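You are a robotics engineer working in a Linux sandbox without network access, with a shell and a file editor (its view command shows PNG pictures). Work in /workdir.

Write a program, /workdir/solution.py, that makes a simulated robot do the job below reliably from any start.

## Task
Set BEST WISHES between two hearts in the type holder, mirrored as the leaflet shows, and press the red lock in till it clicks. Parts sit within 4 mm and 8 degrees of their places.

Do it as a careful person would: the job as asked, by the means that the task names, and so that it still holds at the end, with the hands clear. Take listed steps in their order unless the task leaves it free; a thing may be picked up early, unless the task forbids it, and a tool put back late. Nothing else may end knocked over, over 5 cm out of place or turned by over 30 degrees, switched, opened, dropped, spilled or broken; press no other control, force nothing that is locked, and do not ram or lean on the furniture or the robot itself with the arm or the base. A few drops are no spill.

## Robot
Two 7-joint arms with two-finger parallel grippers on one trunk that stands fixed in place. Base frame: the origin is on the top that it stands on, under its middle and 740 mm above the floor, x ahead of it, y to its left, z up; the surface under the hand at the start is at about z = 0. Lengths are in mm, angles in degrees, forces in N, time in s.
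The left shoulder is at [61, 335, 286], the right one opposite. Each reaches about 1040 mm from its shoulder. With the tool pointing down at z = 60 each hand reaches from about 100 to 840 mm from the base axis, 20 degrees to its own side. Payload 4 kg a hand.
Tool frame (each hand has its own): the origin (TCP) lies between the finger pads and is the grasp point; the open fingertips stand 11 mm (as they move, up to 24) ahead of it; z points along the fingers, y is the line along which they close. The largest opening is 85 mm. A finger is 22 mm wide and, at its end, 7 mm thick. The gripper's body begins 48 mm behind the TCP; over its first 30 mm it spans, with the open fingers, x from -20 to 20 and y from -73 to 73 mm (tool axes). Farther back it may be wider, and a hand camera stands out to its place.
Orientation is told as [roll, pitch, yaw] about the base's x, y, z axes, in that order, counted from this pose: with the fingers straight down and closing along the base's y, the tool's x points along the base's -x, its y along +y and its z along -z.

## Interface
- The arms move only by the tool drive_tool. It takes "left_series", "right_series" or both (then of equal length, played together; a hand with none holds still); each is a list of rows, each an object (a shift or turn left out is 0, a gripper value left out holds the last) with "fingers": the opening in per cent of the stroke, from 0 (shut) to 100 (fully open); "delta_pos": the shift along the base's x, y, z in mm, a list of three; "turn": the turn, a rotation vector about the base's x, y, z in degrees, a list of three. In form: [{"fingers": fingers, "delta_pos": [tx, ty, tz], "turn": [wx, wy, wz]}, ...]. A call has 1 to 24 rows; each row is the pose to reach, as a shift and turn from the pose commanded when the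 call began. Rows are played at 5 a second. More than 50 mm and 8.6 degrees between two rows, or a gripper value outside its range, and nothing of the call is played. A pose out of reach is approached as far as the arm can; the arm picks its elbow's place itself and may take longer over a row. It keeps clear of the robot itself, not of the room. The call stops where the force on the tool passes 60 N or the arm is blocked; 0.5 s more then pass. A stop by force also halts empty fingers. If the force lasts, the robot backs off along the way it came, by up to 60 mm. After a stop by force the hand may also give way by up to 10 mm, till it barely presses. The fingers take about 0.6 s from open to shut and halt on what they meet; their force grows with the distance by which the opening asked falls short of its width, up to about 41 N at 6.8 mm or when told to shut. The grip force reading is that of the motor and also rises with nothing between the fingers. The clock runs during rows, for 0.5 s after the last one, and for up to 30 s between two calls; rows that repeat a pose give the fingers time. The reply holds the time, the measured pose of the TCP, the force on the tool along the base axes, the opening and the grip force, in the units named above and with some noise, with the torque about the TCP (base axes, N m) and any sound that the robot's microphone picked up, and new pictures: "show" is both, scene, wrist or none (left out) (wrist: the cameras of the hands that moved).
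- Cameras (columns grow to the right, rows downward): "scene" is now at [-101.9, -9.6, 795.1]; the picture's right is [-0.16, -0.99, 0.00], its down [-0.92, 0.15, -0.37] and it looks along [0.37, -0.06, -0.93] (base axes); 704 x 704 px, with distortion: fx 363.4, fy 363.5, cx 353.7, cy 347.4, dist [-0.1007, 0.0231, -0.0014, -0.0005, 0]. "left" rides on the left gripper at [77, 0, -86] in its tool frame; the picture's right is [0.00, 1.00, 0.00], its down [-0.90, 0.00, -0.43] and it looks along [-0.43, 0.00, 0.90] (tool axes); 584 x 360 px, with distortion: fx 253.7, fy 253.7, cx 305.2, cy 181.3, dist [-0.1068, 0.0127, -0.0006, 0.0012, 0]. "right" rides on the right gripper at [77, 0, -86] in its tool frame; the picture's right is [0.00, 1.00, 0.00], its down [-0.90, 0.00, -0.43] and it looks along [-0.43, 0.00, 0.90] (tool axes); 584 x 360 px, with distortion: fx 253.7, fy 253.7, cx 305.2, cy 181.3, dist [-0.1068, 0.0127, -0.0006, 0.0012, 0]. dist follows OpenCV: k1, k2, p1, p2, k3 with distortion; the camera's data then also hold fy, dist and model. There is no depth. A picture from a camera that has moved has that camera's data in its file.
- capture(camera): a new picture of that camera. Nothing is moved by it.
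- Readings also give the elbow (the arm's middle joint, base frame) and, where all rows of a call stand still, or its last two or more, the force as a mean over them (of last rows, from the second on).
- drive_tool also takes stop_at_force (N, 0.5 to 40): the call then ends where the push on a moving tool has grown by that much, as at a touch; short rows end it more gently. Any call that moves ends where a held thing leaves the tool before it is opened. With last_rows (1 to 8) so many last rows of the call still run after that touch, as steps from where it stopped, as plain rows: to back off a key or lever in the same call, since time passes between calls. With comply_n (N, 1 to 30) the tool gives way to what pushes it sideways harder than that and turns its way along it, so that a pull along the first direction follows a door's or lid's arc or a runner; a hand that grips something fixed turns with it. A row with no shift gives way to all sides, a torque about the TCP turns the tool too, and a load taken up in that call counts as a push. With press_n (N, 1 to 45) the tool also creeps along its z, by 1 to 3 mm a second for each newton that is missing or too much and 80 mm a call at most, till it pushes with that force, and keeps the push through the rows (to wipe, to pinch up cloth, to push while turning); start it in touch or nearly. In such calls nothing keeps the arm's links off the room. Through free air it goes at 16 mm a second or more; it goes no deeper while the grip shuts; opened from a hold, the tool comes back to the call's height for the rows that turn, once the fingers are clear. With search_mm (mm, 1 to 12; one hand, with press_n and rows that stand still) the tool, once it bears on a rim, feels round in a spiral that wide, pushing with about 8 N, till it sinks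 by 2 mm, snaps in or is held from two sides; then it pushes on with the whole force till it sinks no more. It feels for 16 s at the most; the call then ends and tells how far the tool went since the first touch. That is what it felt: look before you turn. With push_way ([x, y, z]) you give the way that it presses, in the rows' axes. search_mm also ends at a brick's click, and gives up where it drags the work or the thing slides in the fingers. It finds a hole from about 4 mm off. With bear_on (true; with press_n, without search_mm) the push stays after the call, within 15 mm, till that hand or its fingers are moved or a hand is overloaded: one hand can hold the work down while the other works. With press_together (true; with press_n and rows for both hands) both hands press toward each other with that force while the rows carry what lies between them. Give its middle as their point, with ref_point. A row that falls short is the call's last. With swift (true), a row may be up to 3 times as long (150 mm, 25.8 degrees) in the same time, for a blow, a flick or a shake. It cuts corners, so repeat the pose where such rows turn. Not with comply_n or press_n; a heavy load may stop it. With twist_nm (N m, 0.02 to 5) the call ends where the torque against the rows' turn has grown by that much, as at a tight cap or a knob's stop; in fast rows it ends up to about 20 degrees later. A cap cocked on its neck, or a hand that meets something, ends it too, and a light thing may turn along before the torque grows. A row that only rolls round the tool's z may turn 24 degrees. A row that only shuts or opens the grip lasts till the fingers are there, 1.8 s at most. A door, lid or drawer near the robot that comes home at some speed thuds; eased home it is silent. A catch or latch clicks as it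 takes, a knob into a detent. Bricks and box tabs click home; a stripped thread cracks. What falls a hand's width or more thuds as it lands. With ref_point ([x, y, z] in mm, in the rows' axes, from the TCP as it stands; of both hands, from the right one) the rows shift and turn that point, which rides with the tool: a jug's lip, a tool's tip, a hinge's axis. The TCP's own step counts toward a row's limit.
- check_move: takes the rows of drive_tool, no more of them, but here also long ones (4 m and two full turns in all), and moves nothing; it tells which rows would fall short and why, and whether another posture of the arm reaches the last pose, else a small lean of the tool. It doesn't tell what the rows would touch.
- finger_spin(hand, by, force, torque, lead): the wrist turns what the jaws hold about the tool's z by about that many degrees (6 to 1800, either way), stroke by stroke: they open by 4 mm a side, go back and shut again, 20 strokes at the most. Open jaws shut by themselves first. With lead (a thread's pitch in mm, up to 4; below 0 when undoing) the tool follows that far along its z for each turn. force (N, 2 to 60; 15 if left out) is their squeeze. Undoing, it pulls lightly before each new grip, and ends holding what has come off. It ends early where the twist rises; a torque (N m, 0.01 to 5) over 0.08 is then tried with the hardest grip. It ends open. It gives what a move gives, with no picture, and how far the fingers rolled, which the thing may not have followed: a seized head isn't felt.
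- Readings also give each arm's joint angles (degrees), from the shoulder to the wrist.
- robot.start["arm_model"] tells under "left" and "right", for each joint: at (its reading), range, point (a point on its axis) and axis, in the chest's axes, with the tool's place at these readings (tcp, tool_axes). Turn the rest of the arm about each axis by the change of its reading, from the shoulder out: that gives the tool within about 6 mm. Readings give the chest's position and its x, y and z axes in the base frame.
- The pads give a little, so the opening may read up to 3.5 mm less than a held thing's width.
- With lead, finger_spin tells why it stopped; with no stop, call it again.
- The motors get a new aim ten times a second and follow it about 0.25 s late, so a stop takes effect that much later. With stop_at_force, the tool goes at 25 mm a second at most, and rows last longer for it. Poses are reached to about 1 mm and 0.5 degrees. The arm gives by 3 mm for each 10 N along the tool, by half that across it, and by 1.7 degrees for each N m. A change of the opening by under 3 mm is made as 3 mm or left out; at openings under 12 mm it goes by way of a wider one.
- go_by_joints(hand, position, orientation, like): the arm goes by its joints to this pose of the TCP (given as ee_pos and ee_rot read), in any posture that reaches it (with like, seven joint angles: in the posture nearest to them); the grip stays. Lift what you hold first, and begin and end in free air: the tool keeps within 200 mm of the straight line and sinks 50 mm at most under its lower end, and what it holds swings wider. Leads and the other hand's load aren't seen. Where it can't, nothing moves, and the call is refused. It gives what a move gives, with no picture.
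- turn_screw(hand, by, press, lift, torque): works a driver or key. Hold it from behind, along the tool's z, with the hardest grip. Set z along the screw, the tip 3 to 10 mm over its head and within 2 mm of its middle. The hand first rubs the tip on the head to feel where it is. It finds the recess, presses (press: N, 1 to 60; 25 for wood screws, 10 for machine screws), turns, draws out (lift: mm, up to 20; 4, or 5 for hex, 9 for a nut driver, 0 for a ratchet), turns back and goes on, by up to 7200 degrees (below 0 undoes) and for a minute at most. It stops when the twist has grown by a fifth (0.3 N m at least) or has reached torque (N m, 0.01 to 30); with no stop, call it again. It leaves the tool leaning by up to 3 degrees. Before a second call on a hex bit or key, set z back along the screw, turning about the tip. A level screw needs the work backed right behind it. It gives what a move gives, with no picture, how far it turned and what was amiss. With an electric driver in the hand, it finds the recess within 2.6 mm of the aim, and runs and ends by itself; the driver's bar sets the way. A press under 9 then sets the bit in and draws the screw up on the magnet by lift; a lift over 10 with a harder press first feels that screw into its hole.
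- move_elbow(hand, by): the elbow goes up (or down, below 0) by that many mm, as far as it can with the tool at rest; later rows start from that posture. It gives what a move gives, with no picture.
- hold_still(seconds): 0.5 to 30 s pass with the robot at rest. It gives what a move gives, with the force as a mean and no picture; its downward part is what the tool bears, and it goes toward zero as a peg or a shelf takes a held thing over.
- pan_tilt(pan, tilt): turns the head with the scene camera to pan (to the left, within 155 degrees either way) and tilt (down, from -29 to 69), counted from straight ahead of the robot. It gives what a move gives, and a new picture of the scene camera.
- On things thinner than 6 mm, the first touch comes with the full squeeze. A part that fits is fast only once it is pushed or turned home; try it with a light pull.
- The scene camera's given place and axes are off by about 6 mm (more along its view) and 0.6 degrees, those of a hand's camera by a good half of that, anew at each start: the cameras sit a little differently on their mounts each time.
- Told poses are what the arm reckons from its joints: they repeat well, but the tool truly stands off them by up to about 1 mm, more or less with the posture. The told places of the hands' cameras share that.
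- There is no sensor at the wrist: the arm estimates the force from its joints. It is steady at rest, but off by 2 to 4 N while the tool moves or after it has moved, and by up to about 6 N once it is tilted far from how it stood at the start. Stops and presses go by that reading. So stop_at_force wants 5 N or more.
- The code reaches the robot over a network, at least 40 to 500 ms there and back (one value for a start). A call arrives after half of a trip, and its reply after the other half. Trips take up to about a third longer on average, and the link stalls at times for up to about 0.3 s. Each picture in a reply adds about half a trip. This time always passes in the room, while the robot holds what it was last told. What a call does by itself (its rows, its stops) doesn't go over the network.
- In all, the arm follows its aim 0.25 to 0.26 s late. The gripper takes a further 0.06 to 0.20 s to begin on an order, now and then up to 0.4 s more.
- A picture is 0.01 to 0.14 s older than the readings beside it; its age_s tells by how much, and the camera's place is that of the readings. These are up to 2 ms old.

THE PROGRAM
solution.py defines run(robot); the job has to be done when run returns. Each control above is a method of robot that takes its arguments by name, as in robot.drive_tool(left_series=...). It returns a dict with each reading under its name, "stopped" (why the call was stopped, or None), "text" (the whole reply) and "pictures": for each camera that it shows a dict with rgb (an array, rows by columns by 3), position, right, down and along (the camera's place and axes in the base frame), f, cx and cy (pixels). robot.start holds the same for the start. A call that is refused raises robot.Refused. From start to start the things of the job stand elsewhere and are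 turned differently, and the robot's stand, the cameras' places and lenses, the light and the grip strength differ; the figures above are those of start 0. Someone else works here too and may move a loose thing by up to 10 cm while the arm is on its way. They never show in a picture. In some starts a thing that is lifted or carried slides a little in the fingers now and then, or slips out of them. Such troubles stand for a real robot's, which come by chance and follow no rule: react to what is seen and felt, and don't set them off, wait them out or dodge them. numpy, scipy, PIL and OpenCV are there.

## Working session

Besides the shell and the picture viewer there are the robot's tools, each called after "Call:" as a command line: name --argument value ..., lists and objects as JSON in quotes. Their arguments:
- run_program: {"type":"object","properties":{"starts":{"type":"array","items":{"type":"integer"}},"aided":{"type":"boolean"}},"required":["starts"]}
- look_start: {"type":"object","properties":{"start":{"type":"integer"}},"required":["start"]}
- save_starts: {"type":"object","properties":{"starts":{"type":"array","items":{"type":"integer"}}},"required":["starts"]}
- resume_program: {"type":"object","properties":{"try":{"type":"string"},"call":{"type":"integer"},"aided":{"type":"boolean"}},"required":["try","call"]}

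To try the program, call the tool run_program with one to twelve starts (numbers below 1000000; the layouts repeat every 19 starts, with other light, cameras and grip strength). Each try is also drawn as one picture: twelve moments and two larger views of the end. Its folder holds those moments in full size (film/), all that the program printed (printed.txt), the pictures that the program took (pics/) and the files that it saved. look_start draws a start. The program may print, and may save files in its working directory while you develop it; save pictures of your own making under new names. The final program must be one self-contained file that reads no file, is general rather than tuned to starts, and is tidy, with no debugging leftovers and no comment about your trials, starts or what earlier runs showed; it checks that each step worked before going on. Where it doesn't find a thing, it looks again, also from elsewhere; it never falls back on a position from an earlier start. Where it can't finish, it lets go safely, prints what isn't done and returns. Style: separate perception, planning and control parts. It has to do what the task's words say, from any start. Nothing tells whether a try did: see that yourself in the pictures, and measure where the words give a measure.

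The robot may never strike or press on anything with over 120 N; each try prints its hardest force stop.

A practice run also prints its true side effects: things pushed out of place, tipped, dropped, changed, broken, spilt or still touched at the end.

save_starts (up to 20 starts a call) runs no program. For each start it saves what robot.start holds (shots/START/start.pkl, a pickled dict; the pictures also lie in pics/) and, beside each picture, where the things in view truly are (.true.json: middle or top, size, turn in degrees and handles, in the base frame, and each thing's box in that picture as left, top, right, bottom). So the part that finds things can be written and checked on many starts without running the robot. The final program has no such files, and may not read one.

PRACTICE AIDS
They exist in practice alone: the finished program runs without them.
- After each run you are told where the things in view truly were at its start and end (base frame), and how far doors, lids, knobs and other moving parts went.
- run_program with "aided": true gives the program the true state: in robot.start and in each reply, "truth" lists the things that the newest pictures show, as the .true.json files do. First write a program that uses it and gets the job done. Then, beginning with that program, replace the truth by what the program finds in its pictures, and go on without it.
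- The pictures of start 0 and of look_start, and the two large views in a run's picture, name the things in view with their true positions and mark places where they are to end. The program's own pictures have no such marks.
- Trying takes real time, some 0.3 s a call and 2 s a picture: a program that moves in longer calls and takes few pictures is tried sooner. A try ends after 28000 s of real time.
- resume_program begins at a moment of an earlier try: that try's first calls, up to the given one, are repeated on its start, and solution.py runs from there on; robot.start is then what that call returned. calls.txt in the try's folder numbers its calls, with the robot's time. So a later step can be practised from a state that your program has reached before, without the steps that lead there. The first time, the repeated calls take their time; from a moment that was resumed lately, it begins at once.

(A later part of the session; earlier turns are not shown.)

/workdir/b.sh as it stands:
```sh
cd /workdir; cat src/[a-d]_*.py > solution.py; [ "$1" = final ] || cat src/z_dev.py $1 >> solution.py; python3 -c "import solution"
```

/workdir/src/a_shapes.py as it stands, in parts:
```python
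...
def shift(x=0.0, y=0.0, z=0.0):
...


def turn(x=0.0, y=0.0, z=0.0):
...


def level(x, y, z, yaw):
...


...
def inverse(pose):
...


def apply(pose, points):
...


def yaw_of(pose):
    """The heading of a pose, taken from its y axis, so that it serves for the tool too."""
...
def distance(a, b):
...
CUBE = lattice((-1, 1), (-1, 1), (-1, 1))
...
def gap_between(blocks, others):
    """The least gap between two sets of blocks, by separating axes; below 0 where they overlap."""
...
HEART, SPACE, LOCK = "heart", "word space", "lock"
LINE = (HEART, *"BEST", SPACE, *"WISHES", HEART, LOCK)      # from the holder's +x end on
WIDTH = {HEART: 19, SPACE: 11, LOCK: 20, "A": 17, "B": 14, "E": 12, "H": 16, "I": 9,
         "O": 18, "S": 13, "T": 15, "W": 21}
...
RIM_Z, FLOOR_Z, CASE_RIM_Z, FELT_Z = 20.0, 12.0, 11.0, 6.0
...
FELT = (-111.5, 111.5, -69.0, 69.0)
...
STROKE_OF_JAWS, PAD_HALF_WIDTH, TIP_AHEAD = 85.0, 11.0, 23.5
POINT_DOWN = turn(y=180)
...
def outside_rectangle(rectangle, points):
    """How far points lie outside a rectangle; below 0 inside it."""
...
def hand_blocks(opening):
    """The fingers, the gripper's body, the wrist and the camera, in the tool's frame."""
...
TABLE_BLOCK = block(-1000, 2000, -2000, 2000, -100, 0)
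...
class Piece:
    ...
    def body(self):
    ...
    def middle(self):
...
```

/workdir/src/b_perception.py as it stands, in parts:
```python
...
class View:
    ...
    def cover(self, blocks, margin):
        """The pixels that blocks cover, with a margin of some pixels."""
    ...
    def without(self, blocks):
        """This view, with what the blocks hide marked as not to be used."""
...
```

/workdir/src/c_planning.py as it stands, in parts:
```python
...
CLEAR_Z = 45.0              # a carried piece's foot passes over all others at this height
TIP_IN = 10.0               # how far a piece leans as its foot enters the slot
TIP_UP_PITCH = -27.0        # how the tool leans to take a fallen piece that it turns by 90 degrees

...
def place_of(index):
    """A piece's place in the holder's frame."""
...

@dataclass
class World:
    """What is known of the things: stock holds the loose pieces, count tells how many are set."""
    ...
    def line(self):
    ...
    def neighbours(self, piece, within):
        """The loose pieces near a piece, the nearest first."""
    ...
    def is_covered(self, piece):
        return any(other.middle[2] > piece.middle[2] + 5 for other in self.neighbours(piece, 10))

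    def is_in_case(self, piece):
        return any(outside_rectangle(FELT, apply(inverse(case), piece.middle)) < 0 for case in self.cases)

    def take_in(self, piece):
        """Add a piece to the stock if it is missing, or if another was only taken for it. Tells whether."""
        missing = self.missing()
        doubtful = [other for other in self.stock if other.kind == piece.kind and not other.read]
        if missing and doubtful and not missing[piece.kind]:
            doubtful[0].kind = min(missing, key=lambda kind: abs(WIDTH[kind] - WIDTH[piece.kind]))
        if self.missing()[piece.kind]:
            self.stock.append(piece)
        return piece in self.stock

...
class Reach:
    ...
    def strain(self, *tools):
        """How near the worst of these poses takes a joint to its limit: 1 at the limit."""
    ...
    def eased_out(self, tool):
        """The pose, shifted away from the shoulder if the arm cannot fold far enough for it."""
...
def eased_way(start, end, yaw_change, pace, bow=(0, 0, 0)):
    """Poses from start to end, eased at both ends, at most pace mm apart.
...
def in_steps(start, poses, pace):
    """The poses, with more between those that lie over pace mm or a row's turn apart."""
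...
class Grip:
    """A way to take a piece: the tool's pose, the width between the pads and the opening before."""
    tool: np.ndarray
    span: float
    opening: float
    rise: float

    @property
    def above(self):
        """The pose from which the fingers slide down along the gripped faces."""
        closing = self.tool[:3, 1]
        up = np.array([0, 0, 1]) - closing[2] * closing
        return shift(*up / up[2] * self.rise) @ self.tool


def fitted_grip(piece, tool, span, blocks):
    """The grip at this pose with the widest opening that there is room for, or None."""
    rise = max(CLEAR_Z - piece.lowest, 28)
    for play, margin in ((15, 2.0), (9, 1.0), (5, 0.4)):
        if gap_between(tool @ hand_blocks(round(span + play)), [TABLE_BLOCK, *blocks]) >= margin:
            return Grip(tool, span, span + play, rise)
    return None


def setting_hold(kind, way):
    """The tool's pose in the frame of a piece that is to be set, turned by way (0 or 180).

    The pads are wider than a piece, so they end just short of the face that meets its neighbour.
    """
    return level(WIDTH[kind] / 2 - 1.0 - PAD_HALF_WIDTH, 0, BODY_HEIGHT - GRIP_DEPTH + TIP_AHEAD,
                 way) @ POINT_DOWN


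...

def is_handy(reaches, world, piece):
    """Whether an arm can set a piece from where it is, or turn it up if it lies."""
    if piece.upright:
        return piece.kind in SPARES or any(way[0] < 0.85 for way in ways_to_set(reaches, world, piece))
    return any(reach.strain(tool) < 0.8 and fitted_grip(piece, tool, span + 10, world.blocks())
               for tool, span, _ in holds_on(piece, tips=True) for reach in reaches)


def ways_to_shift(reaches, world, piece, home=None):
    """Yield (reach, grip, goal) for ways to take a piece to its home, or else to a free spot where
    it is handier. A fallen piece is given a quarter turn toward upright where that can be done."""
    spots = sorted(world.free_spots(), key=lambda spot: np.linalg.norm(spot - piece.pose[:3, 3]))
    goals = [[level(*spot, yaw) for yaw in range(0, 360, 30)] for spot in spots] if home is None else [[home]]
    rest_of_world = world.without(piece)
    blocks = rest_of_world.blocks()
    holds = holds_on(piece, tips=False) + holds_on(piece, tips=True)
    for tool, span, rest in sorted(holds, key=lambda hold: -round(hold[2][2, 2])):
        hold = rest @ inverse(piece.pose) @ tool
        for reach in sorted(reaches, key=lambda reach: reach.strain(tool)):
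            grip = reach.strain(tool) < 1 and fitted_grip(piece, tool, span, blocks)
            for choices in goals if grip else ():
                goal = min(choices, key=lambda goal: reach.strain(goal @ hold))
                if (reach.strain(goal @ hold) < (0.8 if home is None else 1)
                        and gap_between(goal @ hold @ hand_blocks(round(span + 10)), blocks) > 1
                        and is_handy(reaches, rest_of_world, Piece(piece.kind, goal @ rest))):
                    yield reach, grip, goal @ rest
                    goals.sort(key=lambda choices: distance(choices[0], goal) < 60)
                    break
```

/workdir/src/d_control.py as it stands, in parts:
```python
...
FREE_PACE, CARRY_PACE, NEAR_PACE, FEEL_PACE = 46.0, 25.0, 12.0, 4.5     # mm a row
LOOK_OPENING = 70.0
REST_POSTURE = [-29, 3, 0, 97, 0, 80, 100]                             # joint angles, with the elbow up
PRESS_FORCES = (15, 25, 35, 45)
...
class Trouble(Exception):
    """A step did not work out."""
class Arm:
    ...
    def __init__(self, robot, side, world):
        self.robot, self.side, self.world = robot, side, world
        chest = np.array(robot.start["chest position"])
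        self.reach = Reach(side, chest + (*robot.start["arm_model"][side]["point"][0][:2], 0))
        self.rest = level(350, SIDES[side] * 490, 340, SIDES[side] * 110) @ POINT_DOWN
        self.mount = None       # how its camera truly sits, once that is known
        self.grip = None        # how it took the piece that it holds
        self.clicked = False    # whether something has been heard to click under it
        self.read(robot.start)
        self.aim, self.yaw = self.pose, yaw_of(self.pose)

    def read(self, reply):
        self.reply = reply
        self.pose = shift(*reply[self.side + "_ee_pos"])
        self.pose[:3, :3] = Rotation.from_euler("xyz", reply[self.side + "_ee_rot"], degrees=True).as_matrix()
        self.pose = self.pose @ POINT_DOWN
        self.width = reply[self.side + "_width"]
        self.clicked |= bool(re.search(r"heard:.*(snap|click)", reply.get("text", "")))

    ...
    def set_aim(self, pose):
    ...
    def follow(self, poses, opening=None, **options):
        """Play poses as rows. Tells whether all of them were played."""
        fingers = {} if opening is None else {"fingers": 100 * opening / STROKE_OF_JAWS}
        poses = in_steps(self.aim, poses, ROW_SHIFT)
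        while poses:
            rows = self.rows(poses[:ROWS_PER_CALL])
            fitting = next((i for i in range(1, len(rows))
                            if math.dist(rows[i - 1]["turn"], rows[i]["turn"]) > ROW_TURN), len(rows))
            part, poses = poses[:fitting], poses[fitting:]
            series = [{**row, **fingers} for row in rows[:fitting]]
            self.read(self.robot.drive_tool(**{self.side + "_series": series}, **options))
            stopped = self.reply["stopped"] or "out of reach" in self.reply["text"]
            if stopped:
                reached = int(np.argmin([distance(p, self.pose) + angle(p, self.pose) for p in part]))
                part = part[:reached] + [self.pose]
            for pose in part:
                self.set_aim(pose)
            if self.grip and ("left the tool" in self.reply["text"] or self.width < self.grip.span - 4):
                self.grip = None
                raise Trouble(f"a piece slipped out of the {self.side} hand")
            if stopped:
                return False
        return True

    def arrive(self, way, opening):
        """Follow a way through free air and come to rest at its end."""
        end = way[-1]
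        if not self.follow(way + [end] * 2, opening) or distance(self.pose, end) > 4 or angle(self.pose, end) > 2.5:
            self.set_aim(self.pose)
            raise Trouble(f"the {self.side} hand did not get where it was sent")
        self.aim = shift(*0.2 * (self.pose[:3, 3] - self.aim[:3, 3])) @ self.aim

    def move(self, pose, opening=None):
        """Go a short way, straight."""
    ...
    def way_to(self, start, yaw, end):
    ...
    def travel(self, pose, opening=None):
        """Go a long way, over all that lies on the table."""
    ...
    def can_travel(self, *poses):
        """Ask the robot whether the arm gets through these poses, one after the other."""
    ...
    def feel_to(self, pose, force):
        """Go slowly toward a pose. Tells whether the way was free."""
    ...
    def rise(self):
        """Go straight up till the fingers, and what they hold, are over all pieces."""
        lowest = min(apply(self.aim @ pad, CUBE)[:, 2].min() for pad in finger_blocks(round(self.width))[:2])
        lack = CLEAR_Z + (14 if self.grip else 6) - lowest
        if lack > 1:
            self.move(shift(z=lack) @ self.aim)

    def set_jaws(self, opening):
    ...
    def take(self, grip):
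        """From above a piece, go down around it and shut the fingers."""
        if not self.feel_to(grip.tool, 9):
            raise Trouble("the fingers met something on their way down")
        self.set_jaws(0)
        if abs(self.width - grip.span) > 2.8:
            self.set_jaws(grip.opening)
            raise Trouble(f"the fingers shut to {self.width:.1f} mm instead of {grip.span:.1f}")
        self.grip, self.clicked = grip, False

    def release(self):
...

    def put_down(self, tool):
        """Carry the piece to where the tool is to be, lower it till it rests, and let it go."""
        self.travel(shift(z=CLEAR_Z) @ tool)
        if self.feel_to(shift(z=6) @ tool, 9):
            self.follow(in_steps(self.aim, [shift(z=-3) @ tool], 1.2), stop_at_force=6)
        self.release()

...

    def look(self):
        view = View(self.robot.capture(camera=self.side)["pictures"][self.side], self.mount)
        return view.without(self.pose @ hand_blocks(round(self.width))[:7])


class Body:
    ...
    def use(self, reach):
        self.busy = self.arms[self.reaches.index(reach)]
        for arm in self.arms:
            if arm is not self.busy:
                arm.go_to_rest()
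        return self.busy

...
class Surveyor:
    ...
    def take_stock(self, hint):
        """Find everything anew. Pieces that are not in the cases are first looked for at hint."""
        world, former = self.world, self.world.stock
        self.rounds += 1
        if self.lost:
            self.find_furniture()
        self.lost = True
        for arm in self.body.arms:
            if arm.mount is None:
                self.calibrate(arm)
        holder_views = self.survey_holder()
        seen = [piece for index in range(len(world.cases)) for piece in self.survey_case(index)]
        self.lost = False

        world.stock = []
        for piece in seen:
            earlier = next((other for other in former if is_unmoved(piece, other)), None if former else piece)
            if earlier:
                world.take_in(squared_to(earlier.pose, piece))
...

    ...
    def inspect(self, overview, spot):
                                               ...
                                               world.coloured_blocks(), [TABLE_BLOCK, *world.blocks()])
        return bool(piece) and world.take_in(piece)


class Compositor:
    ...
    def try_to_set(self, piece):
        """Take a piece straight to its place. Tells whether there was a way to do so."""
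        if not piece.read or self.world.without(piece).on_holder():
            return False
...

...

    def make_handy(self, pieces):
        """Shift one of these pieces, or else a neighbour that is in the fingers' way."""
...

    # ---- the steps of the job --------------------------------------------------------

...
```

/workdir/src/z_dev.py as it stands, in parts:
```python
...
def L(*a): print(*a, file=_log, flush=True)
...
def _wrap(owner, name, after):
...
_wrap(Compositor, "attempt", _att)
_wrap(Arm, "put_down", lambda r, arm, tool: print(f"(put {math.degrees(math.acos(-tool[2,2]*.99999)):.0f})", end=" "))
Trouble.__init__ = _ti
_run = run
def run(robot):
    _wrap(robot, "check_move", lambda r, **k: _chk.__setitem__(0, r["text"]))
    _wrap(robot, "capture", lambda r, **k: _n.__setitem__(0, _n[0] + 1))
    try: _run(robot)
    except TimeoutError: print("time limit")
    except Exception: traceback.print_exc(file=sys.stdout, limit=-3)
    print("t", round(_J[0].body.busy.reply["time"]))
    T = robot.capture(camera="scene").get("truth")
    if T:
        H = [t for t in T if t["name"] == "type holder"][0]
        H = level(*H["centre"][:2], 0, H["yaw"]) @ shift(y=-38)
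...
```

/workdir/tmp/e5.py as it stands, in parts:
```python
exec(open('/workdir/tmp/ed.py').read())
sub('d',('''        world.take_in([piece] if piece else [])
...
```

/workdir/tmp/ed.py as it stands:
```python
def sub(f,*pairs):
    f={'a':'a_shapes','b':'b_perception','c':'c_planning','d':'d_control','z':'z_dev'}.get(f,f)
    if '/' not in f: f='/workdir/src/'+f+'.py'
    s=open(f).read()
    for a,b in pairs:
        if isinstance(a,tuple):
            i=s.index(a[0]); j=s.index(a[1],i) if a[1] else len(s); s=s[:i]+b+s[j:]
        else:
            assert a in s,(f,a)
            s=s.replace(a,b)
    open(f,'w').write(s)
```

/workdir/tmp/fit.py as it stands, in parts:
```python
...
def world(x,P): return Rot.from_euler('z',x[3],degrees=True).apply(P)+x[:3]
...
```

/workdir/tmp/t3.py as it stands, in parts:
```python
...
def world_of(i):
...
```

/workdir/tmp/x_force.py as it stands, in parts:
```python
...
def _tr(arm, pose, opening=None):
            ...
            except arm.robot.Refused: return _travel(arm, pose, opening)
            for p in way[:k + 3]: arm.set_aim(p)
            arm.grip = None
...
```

View /workdir/tmp/a.png

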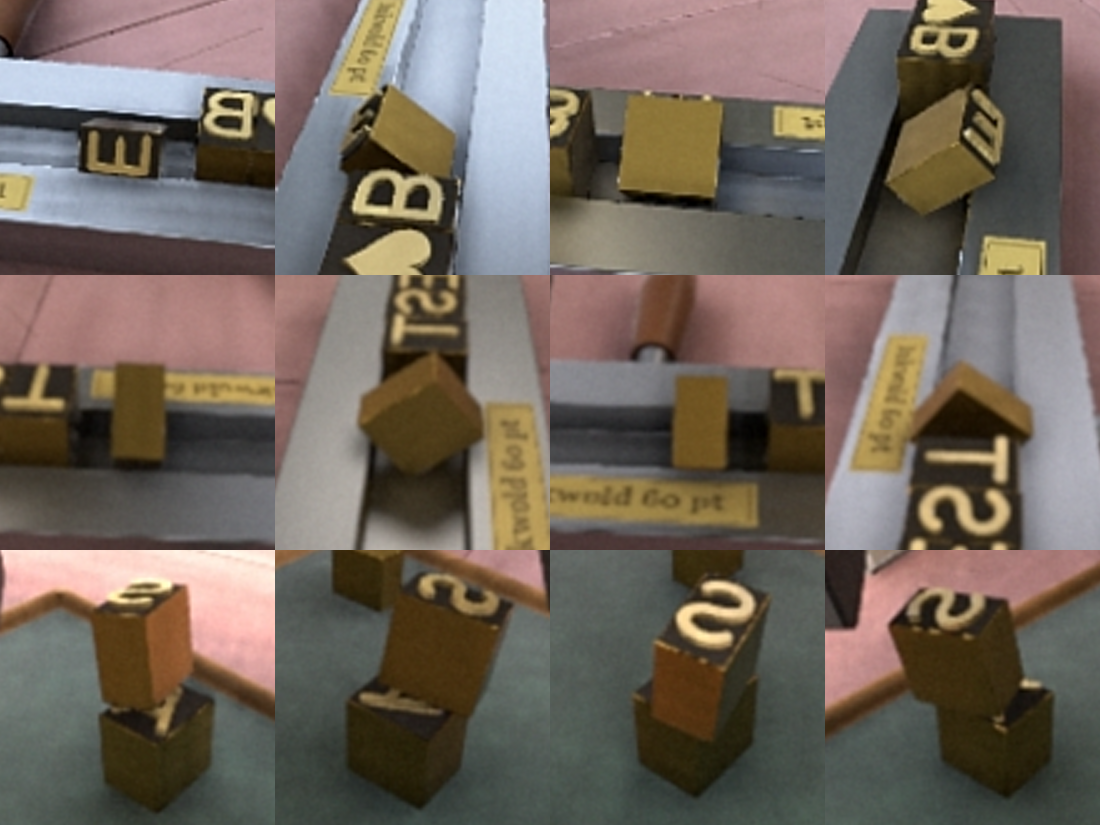

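```bash
cd /workdir && cat > tmp/e6.py <<'E'
exec(open('/workdir/tmp/ed.py').read())
sub('c',(('    def is_in_case(self','    def take_in'),'''    def is_in_case(self, piece):
        return abs(piece.lowest - FELT_Z) < 1 and any(
            outside_rectangle(FELT, apply(inverse(case), piece.middle)) < 0 for case in self.cases)

    def clear_height(self):
        return max([CLEAR_Z] + [2 * piece.middle[2] - piece.lowest + 3 for piece in self.stock])

'''),
('''    rise: float

''','''    rise: float
    rough: bool             # whether the pads may meet edges, so that the piece turns as they shut

'''),
(('    for play, margin in ((15','def setting_hold'),'''    rough = np.abs(tool[:3, 1] @ piece.pose[:3, :3]).max() < 0.999
    gaps = {play: gap_between(tool @ hand_blocks(round(span + play)), [TABLE_BLOCK, *blocks]) for play in (15, 9, 5)}
    for play, gap in gaps.items():
        if gap >= np.clip(gaps[5] - 0.1, 0.4, play / 8):
            return Grip(tool, span, span + play, rise, rough)
    return None


'''),
('def is_handy(','''def rough_holds_on(piece):
    """The ways to pinch a piece from straight above, by faces or edges, the deepest first."""
    axes = sorted(piece.pose[:3, :3].T, key=lambda axis: abs(axis[2]))[:2]
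    headings = {round(math.degrees(math.atan2(axis[1], axis[0]))) % 90 for axis in axes}
    holds = []
    for heading, quarter in itertools.product(headings, range(0, 360, 90)):
        frame = level(*piece.middle, heading + quarter)
        half_x, half_y, half_z = apply(inverse(frame) @ piece.body, CUBE).max(0)
        rest = shift(z=half_z) @ inverse(frame) @ piece.pose
        for x, depth in itertools.product((0, 4, -4, 8, -8, 12, -12), np.arange(2, 2 * half_z - 1, 0.8)):
            if abs(x) < half_x + 4:
                holds.append((abs(x) / 4 - depth, frame @ shift(x, 0, half_z - depth + TIP_AHEAD) @ POINT_DOWN,
                              2 * half_y, rest))
    return [hold[1:] for hold in sorted(holds, key=lambda hold: hold[0])]


def is_handy('''),
('key=lambda hold: -round(hold[2][2, 2])):','key=lambda hold: -round(hold[2][2, 2])) + rough_holds_on(piece):'),
('''                        and is_handy(reaches, rest_of_world, Piece(piece.kind, goal @ rest))):''',
'''                        and (grip.rough or is_handy(reaches, rest_of_world, Piece(piece.kind, goal @ rest)))):'''),
('''                    goals.sort(key=lambda choices: distance(choices[0], goal) < 60)
                    break
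''','''                    goals.sort(key=lambda choices: distance(choices[0], goal) < 60)
                    break


def ways_to_drag(reaches, world, piece):
    """(reach, start, end) for ways in which the shut fingers can drag a piece by its top, away
    from the others: the poses of the tool, the best first."""
    others = world.without(piece)
    blocks, bodies = others.blocks(), [other.body for other in others.stock + others.line()]
    corners = apply(piece.body, CUBE)
    top = corners[corners[:, 2] > corners[:, 2].max() - 2].mean(0)
    ways = []
    for heading in yaw_of(world.holder) + np.arange(0, 360, 45):
        along = turn(z=heading)[:3, 0]
        path = [shift(*along * DRAG * share) @ piece.body @ np.diag([0.7, 0.7, 0.7, 1]) for share in (0.3, 0.6, 1)]
        if gap_between(path, blocks) < 0:
            continue
        for reach, ahead, yaw in itertools.product(reaches, (0, 4, 8), range(0, 360, 90)):
            tool = level(*top + along * ahead + (0, 0, TIP_AHEAD), heading + yaw) @ POINT_DOWN
            if reach.strain(tool) < 0.9 and gap_between(tool @ hand_blocks(0), blocks) > 0.4:
                ways.append((reach.strain(tool) - gap_between(path[-1:], bodies), reach, tool,
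                             shift(*along * DRAG) @ tool))
    return [way[1:] for way in sorted(ways, key=lambda way: way[0])]
'''),
('TIP_UP_PITCH = ','DRAG = 22.0                 # how far a piece is dragged to make room for the fingers\nTIP_UP_PITCH = '))
sub('d',('self.width < self.grip.span - 4):','self.width < LEAST_HELD):'),
('LOOK_OPENING = 70.0','LOOK_OPENING, LEAST_HELD = 70.0, 6.0'),
('''        if abs(self.width - grip.span) > 2.8:''','''        if not (LEAST_HELD if grip.rough else grip.span - 2.8) < self.width < grip.span + 2.8:'''),
('''        self.read(robot.start)
''','''        self.hindered = False   # whether it has failed to get somewhere since it last rested
        self.read(robot.start)
'''),
('''        self.width = reply[self.side + "_width"]
''','''        self.width, self.joints = reply[self.side + "_width"], np.array(reply[self.side + "_joint angles"])
'''),
('''            self.set_aim(self.pose)
            raise Trouble(f"the {self.side} hand did not''','''            self.set_aim(self.pose)
            self.hindered = True
            raise Trouble(f"the {self.side} hand did not'''),
('''        lack = CLEAR_Z + (14 if self.grip else 6) - lowest
        if lack > 1:
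            self.move(shift(z=lack) @ self.aim)
''','''        lack = self.world.clear_height() + (14 if self.grip else 6) - lowest
        if lack > 1:
            self.move(self.reach.eased_out(shift(z=lack) @ self.aim))
'''),
(('    def put_down(self','    def look(self)'),'''    def touch(self, tool):
        """Go down in small steps, a little past a pose, till the tool meets something."""
        self.follow(in_steps(self.aim, [shift(z=-3) @ tool], 1.2), stop_at_force=6)

    def put_down(self, tool):
        """Carry the piece to where the tool is to be, lower it till it rests, and let it go."""
        self.travel(shift(z=CLEAR_Z) @ tool)
        if self.feel_to(shift(z=6) @ tool, 9):
            self.touch(tool)
        self.release()

    def let_go(self):
        """Put back what the hand holds, or put it down here if that has failed before, and get clear."""
        self.rise()
        if self.grip:
            tool = self.grip.tool
            self.grip = replace(self.grip, tool=shift(z=tool[2, 3] - self.aim[2, 3]) @ self.aim)
            self.put_down(tool)

    def drag(self, start, end):
        self.travel(shift(z=35) @ start, 0)
        if self.feel_to(shift(z=6) @ start, 9):
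            self.touch(start)
            self.feel_to(shift(z=self.aim[2, 3] - end[2, 3]) @ end, 15)
        self.rise()

    def press(self, top):
        """With shut fingers, press ever harder where the tool at top just touches, till it clicks."""
        self.travel(shift(z=15) @ top, 0)
        self.clicked = False
        self.touch(top)
        for force in PRESS_FORCES:
            if not self.clicked and distance(self.pose, top) < 5:
                self.follow([self.aim] * 8, press_n=force)
        self.follow(in_steps(self.aim, [shift(z=45) @ self.aim] * 3, NEAR_PACE))
        self.set_aim(self.pose)
        self.rise()

    def go_to_rest(self):
        """Go to the resting place, and by the joints into the resting posture if the arm ends in another."""
        if distance(self.aim, self.rest) > 10:
            by_rows = not self.is_wound() and self.can_travel(self.rest)
            above = self.reach.eased_out(shift(z=max(self.rest[2, 3] - self.aim[2, 3], 0)) @ self.aim)
            way = self.way_to(self.aim, self.yaw, self.rest) if by_rows else eased_way(self.aim, above, 0, CARRY_PACE)
            self.follow(way + way[-1:], LOOK_OPENING)
        if distance(self.pose, self.rest) > 10 or np.abs(self.joints - REST_POSTURE).max() > 30:
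            self.read(self.robot.go_by_joints(hand=self.side, position=self.rest[:3, 3].tolist(),
                                              orientation=[0, 0, yaw_of(self.rest)], like=REST_POSTURE))
            self.aim, self.yaw = self.pose, yaw_of(self.pose)
        self.hindered = False

    def is_wound(self):
        """Whether the arm has got into a posture that the planner's model of it does not cover."""
        return self.hindered or self.joints[5] < 0 or np.abs(self.joints[[0, 2, 4]]).max() > 125

'''),
('''            if arm is not self.busy:
''','''            if arm is not self.busy or arm.is_wound():
'''),
('''        self.hindered = False   # whether it has failed to get somewhere since it last rested
''','''        self.hindered = True    # whether its posture is in doubt till it has been to rest
'''),
('''        for arm in self.body.arms:
            self.attempt(arm.unwind)
''',''),
('''        return bool(piece) and world.take_in(piece)
''','''        taken = bool(piece) and world.take_in(piece)
        self.body.busy.rise()
        return taken
'''),
(('    def make_handy','    # ---- the steps'),'''    def try_to_drag(self, piece):
        """Drag a piece away from the others. Tells whether there was a way to do so."""
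        for reach, start, end in ways_to_drag(self.body.reaches, self.world, piece)[:20]:
            if (arm := self.body.use(reach)).can_travel(start, end):
                self.hint = end[:3, 3]
                arm.drag(start, end)
                return True
        return False

    def make_handy(self, pieces):
        """Shift one of these pieces, or what lies on it; else make room for the fingers."""
        near = [other for piece in pieces for other in self.world.neighbours(piece, 30)]
        on_top = [other for other in near if any(lies_on(other, piece) for piece in pieces)]
        for attempt, choices in ((self.try_to_shift, on_top + pieces), (self.try_to_drag, pieces),
                                 (self.try_to_shift, near)):
            if any(map(attempt, choices)):
                return
        raise Trouble(f"no hand gets at the {pieces[0].kind}")

'''))
sub('c',('''        return any(other.middle[2] > piece.middle[2] + 5 for other in self.neighbours(piece, 10))
''','''        return any(lies_on(other, piece) for other in self.stock)
'''),
('''@dataclass
class World:''','''def lies_on(piece, other):
    return piece.middle[2] > other.middle[2] + 5 and gap_between([piece.body], [other.body]) < 4


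@dataclass
class World:'''))
sub('d',('if not piece.read or self.world.without','if not piece.read or self.world.is_covered(piece) or self.world.without'))
sub('z',('''_wrap(Arm, "put_down", lambda r, arm, tool: print(f"(put {math.degrees(math.acos(-tool[2,2]*.99999)):.0f})", end=" "))
''','''_wrap(Arm, "put_down", lambda r, arm, tool: print(f"(put {math.degrees(math.acos(-tool[2,2]*.99999)):.0f})", end=" "))
_wrap(Arm, "drag", lambda r, *a: print("(drag)", end=" "))
_wrap(Arm, "take", lambda r, arm, g: g.rough and print("(rough)", end=" "))
_wrap(Compositor, "is_misjudged", lambda r, j, p, s, w: r and print(f"(misjudged {s:.0f} {w})", end=" "))
import builtins
_last = [None, 0]
def print(*a, **k):
    if a and isinstance(a[0], str) and a[0].startswith("Looking again: "):
        _last[:] = a[0], _last[1] + 1 if _last[0] == a[0] and "forced" not in a[0] and "slipped" not in a[0] else 0
        builtins.print(a[0][15:].replace("a piece slipped out of the", "SLIP"), end="; ")
        if _last[1] >= 4: raise TimeoutError
    else: builtins.print(*a, **k)
'''),('''    _wrap(robot, "capture",''','''    _wrap(robot, "go_by_joints", lambda r, **k: L("   JOINTS", k["hand"], r["stopped"], r[k["hand"] + "_joint angles"]))
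    _wrap(robot, "capture",'''))
E
python3 tmp/e6.py; sed -i 's/            for p in way\[:k + 3\]: arm.set_aim(p)/            for p in way[:k + 1] + [arm.pose if arm.reply["stopped"] else way[k + 2]]: arm.set_aim(p)/' tmp/x_force.py;  sh b.sh tmp/x_force.py
cat > tmp/t7.py <<'E'
from t3 import *
for i in (2,4,11):
  w,R=world_of(i)
  for k,ax,gap in (('E',turn(x=50)@turn(z=90),9),(SPACE,turn(x=37),1),('I',turn(y=90),0),('I',turn(y=90),22),(SPACE,turn(y=90),0),('S',turn(y=-90),0),(LOCK,turn(x=60),1),('W',turn(y=15),0),(LOCK,turn(x=180),1),('T',turn(x=90),0)):
    w.count=LINE.index(k); p=Piece(k,ax); c=apply(p.body,CUBE); end=place_of(w.count)[0,3]+WIDTH[k]/2
    p.pose=w.holder@shift(end-gap-c[:,0].max(),-c[:,1].mean(),12-c[:,2].min())@ax; t0=time.time()
    x=next(ways_to_shift(R,w,p),None); d=ways_to_drag(R,w,p)
    print(i,k,x and (x[1].rough,round(x[1].span),round(x[1].opening),(inverse(w.holder)@x[1].tool)[:3,1].round(1),round(x[1].tool[2,2],2),round(x[1].tool[2,3]-23.5,1)),len(d),d and (inverse(w.holder)@d[0][2]-inverse(w.holder)@d[0][1])[:2,3].round(),round(time.time()-t0,1))
E
python3 tmp/t7.py
```

```text
2 E (np.True_, 25, 40, array([-0., -1.,  0.]), np.float64(-1.0), np.float64(20.7)) 18 [-22.   0.] 1.9
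2 word space (np.True_, 29, 44, array([-0., -1.,  0.]), np.float64(-1.0), np.float64(21.0)) 18 [-22.   0.] 2.3
2 I None 12 [-22.   0.] 1.1
2 I (np.False_, 22, 37, array([ 1., -0.,  0.]), np.float64(-0.87), np.float64(16.6)) 36 [-22.   0.] 0.3
2 word space (np.False_, 21, 36, array([-0., -1.,  0.]), np.float64(-1.0), np.float64(21.0)) 12 [-22.   0.] 1.2
2 S (np.False_, 21, 36, array([-0.,  1.,  0.]), np.float64(-1.0), np.float64(22.0)) 12 [-22.   0.] 0.4
2 lock (np.False_, 20, 35, array([-1.,  0.,  0.]), np.float64(-1.0), np.float64(36.9)) 0 [] 0.9
2 W (np.False_, 21, 36, array([ 0., -1.,  0.]), np.float64(-0.97), np.float64(23.6)) 18 [-22.   0.] 0.2
2 lock (np.False_, 21, 36, array([-0.,  1., -0.]), np.float64(-0.89), np.float64(24.4)) 0 [] 0.2
2 T (np.False_, 22, 37, array([-0.,  1., -0.]), np.float64(-1.0), np.float64(22.0)) 12 [-22.   0.] 0.2
4 E (np.True_, 25, 40, array([ 0., -1.,  0.]), np.float64(-1.0), np.float64(20.7)) 21 [-22.   0.] 1.9
4 word space (np.True_, 29, 44, array([ 0., -1.,  0.]), np.float64(-1.0), np.float64(21.0)) 21 [-22.   0.] 2.5
4 I None 14 [-22.   0.] 1.5
4 I (np.False_, 22, 37, array([1., 0., 0.]), np.float64(-0.87), np.float64(16.6)) 47 [-22.   0.] 0.4
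4 word space (np.False_, 21, 36, array([ 0., -1.,  0.]), np.float64(-1.0), np.float64(21.0)) 14 [-22.   0.] 1.6
4 S (np.False_, 21, 36, array([0., 1., 0.]), np.float64(-1.0), np.float64(22.0)) 14 [-22.   0.] 0.6
4 lock (np.False_, 20, 35, array([-1., -0.,  0.]), np.float64(-1.0), np.float64(36.9)) 0 [] 1.0
4 W (np.False_, 21, 36, array([-0., -1.,  0.]), np.float64(-0.97), np.float64(23.6)) 21 [-22.   0.] 0.2
4 lock (np.False_, 21, 36, array([ 0.,  1., -0.]), np.float64(-0.89), np.float64(24.4)) 0 [] 0.3
4 T (np.False_, 22, 37, array([ 0.,  1., -0.]), np.float64(-1.0), np.float64(22.0)) 14 [-22.   0.] 0.3
11 E (np.True_, 25, 40, array([-0.,  1.,  0.]), np.float64(-1.0), np.float64(20.7)) 18 [-22.   0.] 2.0
11 word space (np.True_, 29, 44, array([-0.,  1.,  0.]), np.float64(-1.0), np.float64(21.0)) 18 [-22.  -0.] 2.6
11 I None 12 [-22.   0.] 1.2
11 I (np.False_, 22, 37, array([ 1., -0.,  0.]), np.float64(-0.87), np.float64(16.6)) 36 [-22.   0.] 0.4
11 word space (np.False_, 21, 36, array([-0.,  1.,  0.]), np.float64(-1.0), np.float64(21.0)) 12 [-22.   0.] 1.3
11 S (np.False_, 21, 36, array([-0.,  1.,  0.]), np.float64(-1.0), np.float64(22.0)) 12 [-22.  -0.] 0.5
11 lock (np.False_, 20, 35, array([-1.,  0.,  0.]), np.float64(-1.0), np.float64(36.9)) 0 [] 0.9
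11 W (np.False_, 21, 36, array([ 0., -1.,  0.]), np.float64(-0.97), np.float64(23.6)) 18 [-22.   0.] 0.2
11 lock (np.False_, 21, 36, array([-0.,  1., -0.]), np.float64(-0.89), np.float64(24.4)) 0 [] 0.2
11 T (np.False_, 22, 37, array([-0.,  1., -0.]), np.float64(-1.0), np.float64(22.0)) 12 [-22.   0.] 0.2
```

```bash
cd /workdir && wc -l src/*.py && cat b.sh && cat src/a_shapes.py
```

```text
  275 src/a_shapes.py
  500 src/b_perception.py
  414 src/c_planning.py
  597 src/d_control.py
   81 src/z_dev.py
 1867 total
cd /workdir; cat src/[a-d]_*.py > solution.py; [ "$1" = final ] || cat src/z_dev.py $1 >> solution.py; python3 -c "import solution"
"""Set "heart BEST WISHES heart" in the type holder and press the spring lock home.

The file has five parts: geometry, the shapes of the things, perception, planning and control.
Lengths are in mm, angles in degrees, forces in N. Poses are 4 x 4 matrices in the base frame.

The holder's frame lies on the table under the middle of its slot, with y toward the handle.
A piece's frame lies in the middle of its foot, with y toward the top of its letter.
"""
import itertools
import math
import re
from collections import Counter
from contextlib import suppress
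from copy import copy
from dataclasses import dataclass, field, replace
from functools import lru_cache

import cv2
import numpy as np
from scipy.ndimage import map_coordinates
from scipy.optimize import least_squares
from scipy.spatial.transform import Rotation
from scipy.special import expit


# ======================================================================================
# Geometry
# ======================================================================================

def shift(x=0.0, y=0.0, z=0.0):
    pose = np.eye(4)
    pose[:3, 3] = x, y, z
    return pose


def turn(x=0.0, y=0.0, z=0.0):
    pose = np.eye(4)
    pose[:3, :3] = cv2.Rodrigues(np.radians([x, y, z]))[0]
    return pose


def level(x, y, z, yaw):
    return shift(x, y, z) @ turn(z=yaw)


def twist(six):
    return shift(*six[:3]) @ turn(*six[3:])


def inverse(pose):
    return np.linalg.inv(pose)


def apply(pose, points):
    return np.asarray(points, float) @ pose[:3, :3].T + pose[:3, 3]


def yaw_of(pose):
    """The heading of a pose, taken from its y axis, so that it serves for the tool too."""
    return math.degrees(math.atan2(-pose[0, 1], pose[1, 1]))


def wrap(angle, period=360.0):
    return (angle + period / 2) % period - period / 2


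def turn_between(start, end):
    """The rotation vector, about the base's axes, that takes one pose's axes to the other's."""
    return Rotation.from_matrix(end[:3, :3] @ start[:3, :3].T).as_rotvec(degrees=True)


def distance(a, b):
    return float(np.linalg.norm(a[:3, 3] - b[:3, 3]))


def level_distance(a, b):
    """How far apart two points are, seen from above."""
    return math.dist(a[:2], b[:2])


def angle(a, b):
    return float(np.linalg.norm(turn_between(a, b)))


def unit(vectors):
    return vectors / (np.linalg.norm(vectors, axis=-1, keepdims=True) + 1e-12)


def angle_about(axis, start, end):
    return math.degrees(math.atan2(np.cross(start, end) @ axis, start @ end))


def lattice(xs, ys, zs):
    return np.array(list(itertools.product(xs, ys, zs)), float)


CUBE = lattice((-1, 1), (-1, 1), (-1, 1))
CUBE_TURNS = [turn(*vector).round() for vector in Rotation.create_group("O").as_rotvec(degrees=True)]


def block(x0, x1, y0, y1, z0, z1):
    """A box, as the matrix that takes CUBE to its corners. A pose times a block is a block."""
    return shift((x0 + x1) / 2, (y0 + y1) / 2, (z0 + z1) / 2) @ np.diag(
        [abs(x1 - x0) / 2, abs(y1 - y0) / 2, abs(z1 - z0) / 2, 1])


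def gap_between(blocks, others):
    """The least gap between two sets of blocks, by separating axes; below 0 where they overlap."""
    a, b = (m[..., :3, :].swapaxes(-1, -2).reshape(-1, 4, 3)
            for m in np.broadcast_arrays(np.array(blocks)[:, None], np.array(others)[None]))
    edges = np.concatenate([a[:, :3], b[:, :3]], 1)
    crossed = np.cross(a[:, :3, None], b[:, None, :3]).reshape(-1, 9, 3) + (0, 0, 1e-6)
    axes = unit(np.concatenate([edges, crossed], 1))
    apart = np.abs(axes @ (a - b)[:, 3, :, None])[..., 0] - np.abs(axes @ edges.swapaxes(1, 2)).sum(2)
    return float(apart.max(1).min())


def plane_grid(half_x, half_y, step):
    """Points of the plane z = 0 as rows by columns by 3, with the origin in the middle."""
    nx, ny = int(half_x / step), int(half_y / step)
    x, y = np.meshgrid(np.arange(-nx, nx + 1) * step, np.arange(-ny, ny + 1) * step)
    return np.stack([x, y, np.zeros_like(x)], -1).astype(float)


# ======================================================================================
# The shapes of the things
# ======================================================================================

HEART, SPACE, LOCK = "heart", "word space", "lock"
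LINE = (HEART, *"BEST", SPACE, *"WISHES", HEART, LOCK)      # from the holder's +x end on
WIDTH = {HEART: 19, SPACE: 11, LOCK: 20, "A": 17, "B": 14, "E": 12, "H": 16, "I": 9,
         "O": 18, "S": 13, "T": 15, "W": 21}
SPARES = ("A", "O")
TWO_WAY = {SPACE, LOCK, "H", "I", "O", "S"}                 # the same after half a turn
ROUND = "O"                                                 # its face does not tell its heading
BODY_DEPTH, BODY_HEIGHT, RELIEF_HEIGHT, STROKE = 21.0, 20.0, 22.25, 2.3
CAP_WIDTH, CAP_DEPTH, CAP_RADIUS, LOCK_HEIGHT = 18.0, 18.0, 2.5, 32.0

RIM_Z, FLOOR_Z, CASE_RIM_Z, FELT_Z = 20.0, 12.0, 11.0, 6.0
HOLDER_TOP = (-119.2, 119.2, -29.9, 29.9)                   # rectangles as x0, x1, y0, y1
SLOT = (-105.4, 105.4, -10.95, 10.95)
LABEL = (-30.1, 30.1, -27.05, -15.1)
RED_MARK = (-102.8, -88.55, -26.2, -15.05)
HANDLE = (-11.0, 11.0, 30.0, 106.0)
CASE = (-117.5, 117.5, -75.0, 75.0)
FELT = (-111.5, 111.5, -69.0, 69.0)
LEAFLET_HALF_WIDTH, LEAFLET_LENGTH, LEAFLET_LEAN = 210.0, 295.0, 26.0

STROKE_OF_JAWS, PAD_HALF_WIDTH, TIP_AHEAD = 85.0, 11.0, 23.5
POINT_DOWN = turn(y=180)


def arc(x, y, rx, ry, start, end):
    t = np.radians(np.linspace(start, end, 25))
    return list(zip(x + rx * np.cos(t), y + ry * np.sin(t)))


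def letter_strokes(letter):
    """The middle lines of a letter's strokes, mirrored as they are on the type."""
    h = 6.75
    return {
        "A": [[(-6.5, -h), (0, h), (6.5, -h)], [(-4.5, -2.7), (4.5, -2.7)]],
        "B": [[(5, -h), (5, h), *arc(0, 3.51, 4.15, 3.24, 90, 270), (5, 0.27),
               *arc(0, -3.24, 5, 3.51, 90, 270), (5, -h)]],
        "E": [[(-4, h), (4, h), (4, -h), (-4, -h)], [(4, 0.27), (-2.75, 0.27)]],
        "H": [[(-6, h), (-6, -h)], [(6, h), (6, -h)], [(-6, 0), (6, 0)]],
        "I": [[(-2, h), (2, h)], [(0, h), (0, -h)], [(-2, -h), (2, -h)]],
        "O": [arc(0, 0, 7, h, 0, 360)],
        "S": [arc(0, h / 2, 4.5, h / 2, 153, -90) + arc(0, -h / 2, 4.5, h / 2, 90, 333)],
        "T": [[(-5.5, h), (5.5, h)], [(0, h), (0, -h)]],
        "W": [[(-8.5, h), (-4.4, -h), (0, 4.6), (4.4, -h), (8.5, h)]],
    }[letter]


def heart_outline():
    t = np.linspace(0, 2 * np.pi, 61)
    y = 13 * np.cos(t) - 5 * np.cos(2 * t) - 2 * np.cos(3 * t) - np.cos(4 * t)
    return np.stack([8 * np.sin(t) ** 3, y / 2 + 1.3], -1)


def distance_to_lines(lines, points):
    starts = np.concatenate([np.array(line)[:-1] for line in lines])
    spans = np.concatenate([np.diff(line, axis=0) for line in lines])
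    offsets = points[..., None, :2] - starts
    share = np.clip((offsets * spans).sum(-1) / ((spans ** 2).sum(-1) + 1e-12), 0, 1)
    return np.linalg.norm(offsets - share[..., None] * spans, axis=-1).min(-1)


def outside_rectangle(rectangle, points):
    """How far points lie outside a rectangle; below 0 inside it."""
    x0, x1, y0, y1 = rectangle
    x, y = points[..., 0], points[..., 1]
    return np.maximum(np.maximum(x0 - x, x - x1), np.maximum(y0 - y, y - y1))


def outside_relief(kind, points):
    """How far points of a type's face lie outside its bright relief; below 0 on it."""
    if kind != HEART:
        return distance_to_lines(letter_strokes(kind), points) - STROKE / 2
    outline = heart_outline().astype(np.float32)
    inside = [cv2.pointPolygonTest(outline, (x, y), True) for x, y, _ in points.reshape(-1, 3)]
    return -np.reshape(inside, points.shape[:-1])


def height_of(kind):
    return {SPACE: BODY_HEIGHT, LOCK: LOCK_HEIGHT}.get(kind, RELIEF_HEIGHT)


def body_of(kind):
    return block(-WIDTH[kind] / 2, WIDTH[kind] / 2, -BODY_DEPTH / 2, BODY_DEPTH / 2, 0, height_of(kind))


def tray_blocks(outer, inner, floor, rim):
    """The floor and the four walls of a tray."""
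    (x0, x1, y0, y1), (u0, u1, v0, v1) = outer, inner
    walls = ((x0, u0, y0, y1), (u1, x1, y0, y1), (x0, x1, y0, v0), (x0, x1, v1, y1))
    return [block(*outer, 0, floor)] + [block(*wall, 0, rim) for wall in walls]


@lru_cache(None)
def finger_blocks(opening):
    """The pads, the fingers behind them and their knuckles, in the tool's frame."""
    return np.array([block(-half, half, side * opening / 2, side * (opening / 2 + thick), *along)
                     for half, thick, along in ((PAD_HALF_WIDTH, 7.5, (-14, TIP_AHEAD)),
                                                (8, 13, (-14, 17)), (18, 40, (-48, -12)))
                     for side in (-1, 1)])


@lru_cache(None)
def hand_blocks(opening):
    """The fingers, the gripper's body, the wrist and the camera, in the tool's frame."""
    return np.array([*finger_blocks(opening), block(-20, 20, -73, 73, -78, -48),
                     block(-46, 46, -55, 55, -360, -78), block(40, 105, -28, 28, -135, -70)])


TABLE_BLOCK = block(-1000, 2000, -2000, 2000, -100, 0)
HOLDER_BLOCKS = np.array(tray_blocks(HOLDER_TOP, SLOT, FLOOR_Z, RIM_Z) + [block(*HANDLE, 0, RIM_Z + 1)])
CASE_BLOCKS = np.array(tray_blocks(CASE, FELT, FELT_Z, CASE_RIM_Z))
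LEAFLET_SHEET, LEAFLET_BLOCK = (                            # without and with the room of its stand
    turn(x=-LEAFLET_LEAN) @ block(-LEAFLET_HALF_WIDTH, LEAFLET_HALF_WIDTH, 0, depth, 0, LEAFLET_LENGTH)
    for depth in (2, 170))
POST_BLOCK = block(-45, 45, -45, 45, 0, 330)                # the foot of an arm or of the head's mast


@dataclass(eq=False)
class Piece:
    kind: str
    pose: np.ndarray
    score: float = 0.0
    read: bool = False      # whether it has been recognised by its top, standing upright

    @property
    def body(self):
        return self.pose @ body_of(self.kind)

    @property
    def middle(self):
        return self.body[:3, 3]

    @property
    def lowest(self):
        return apply(self.body, CUBE)[:, 2].min()

    @property
    def upright(self):
        return self.pose[2, 2] > 0.999

    def look_alike(self, quarters):
        """The space or the lock, turned between sides that differ by only a millimetre."""
        centre = shift(z=BODY_HEIGHT / 2)
        turned = turn(x=90 * quarters) if self.kind == SPACE else turn(z=90 * quarters)
        return replace(self, pose=self.pose @ centre @ turned @ inverse(centre),
                       read=self.read and self.kind == LOCK)
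```

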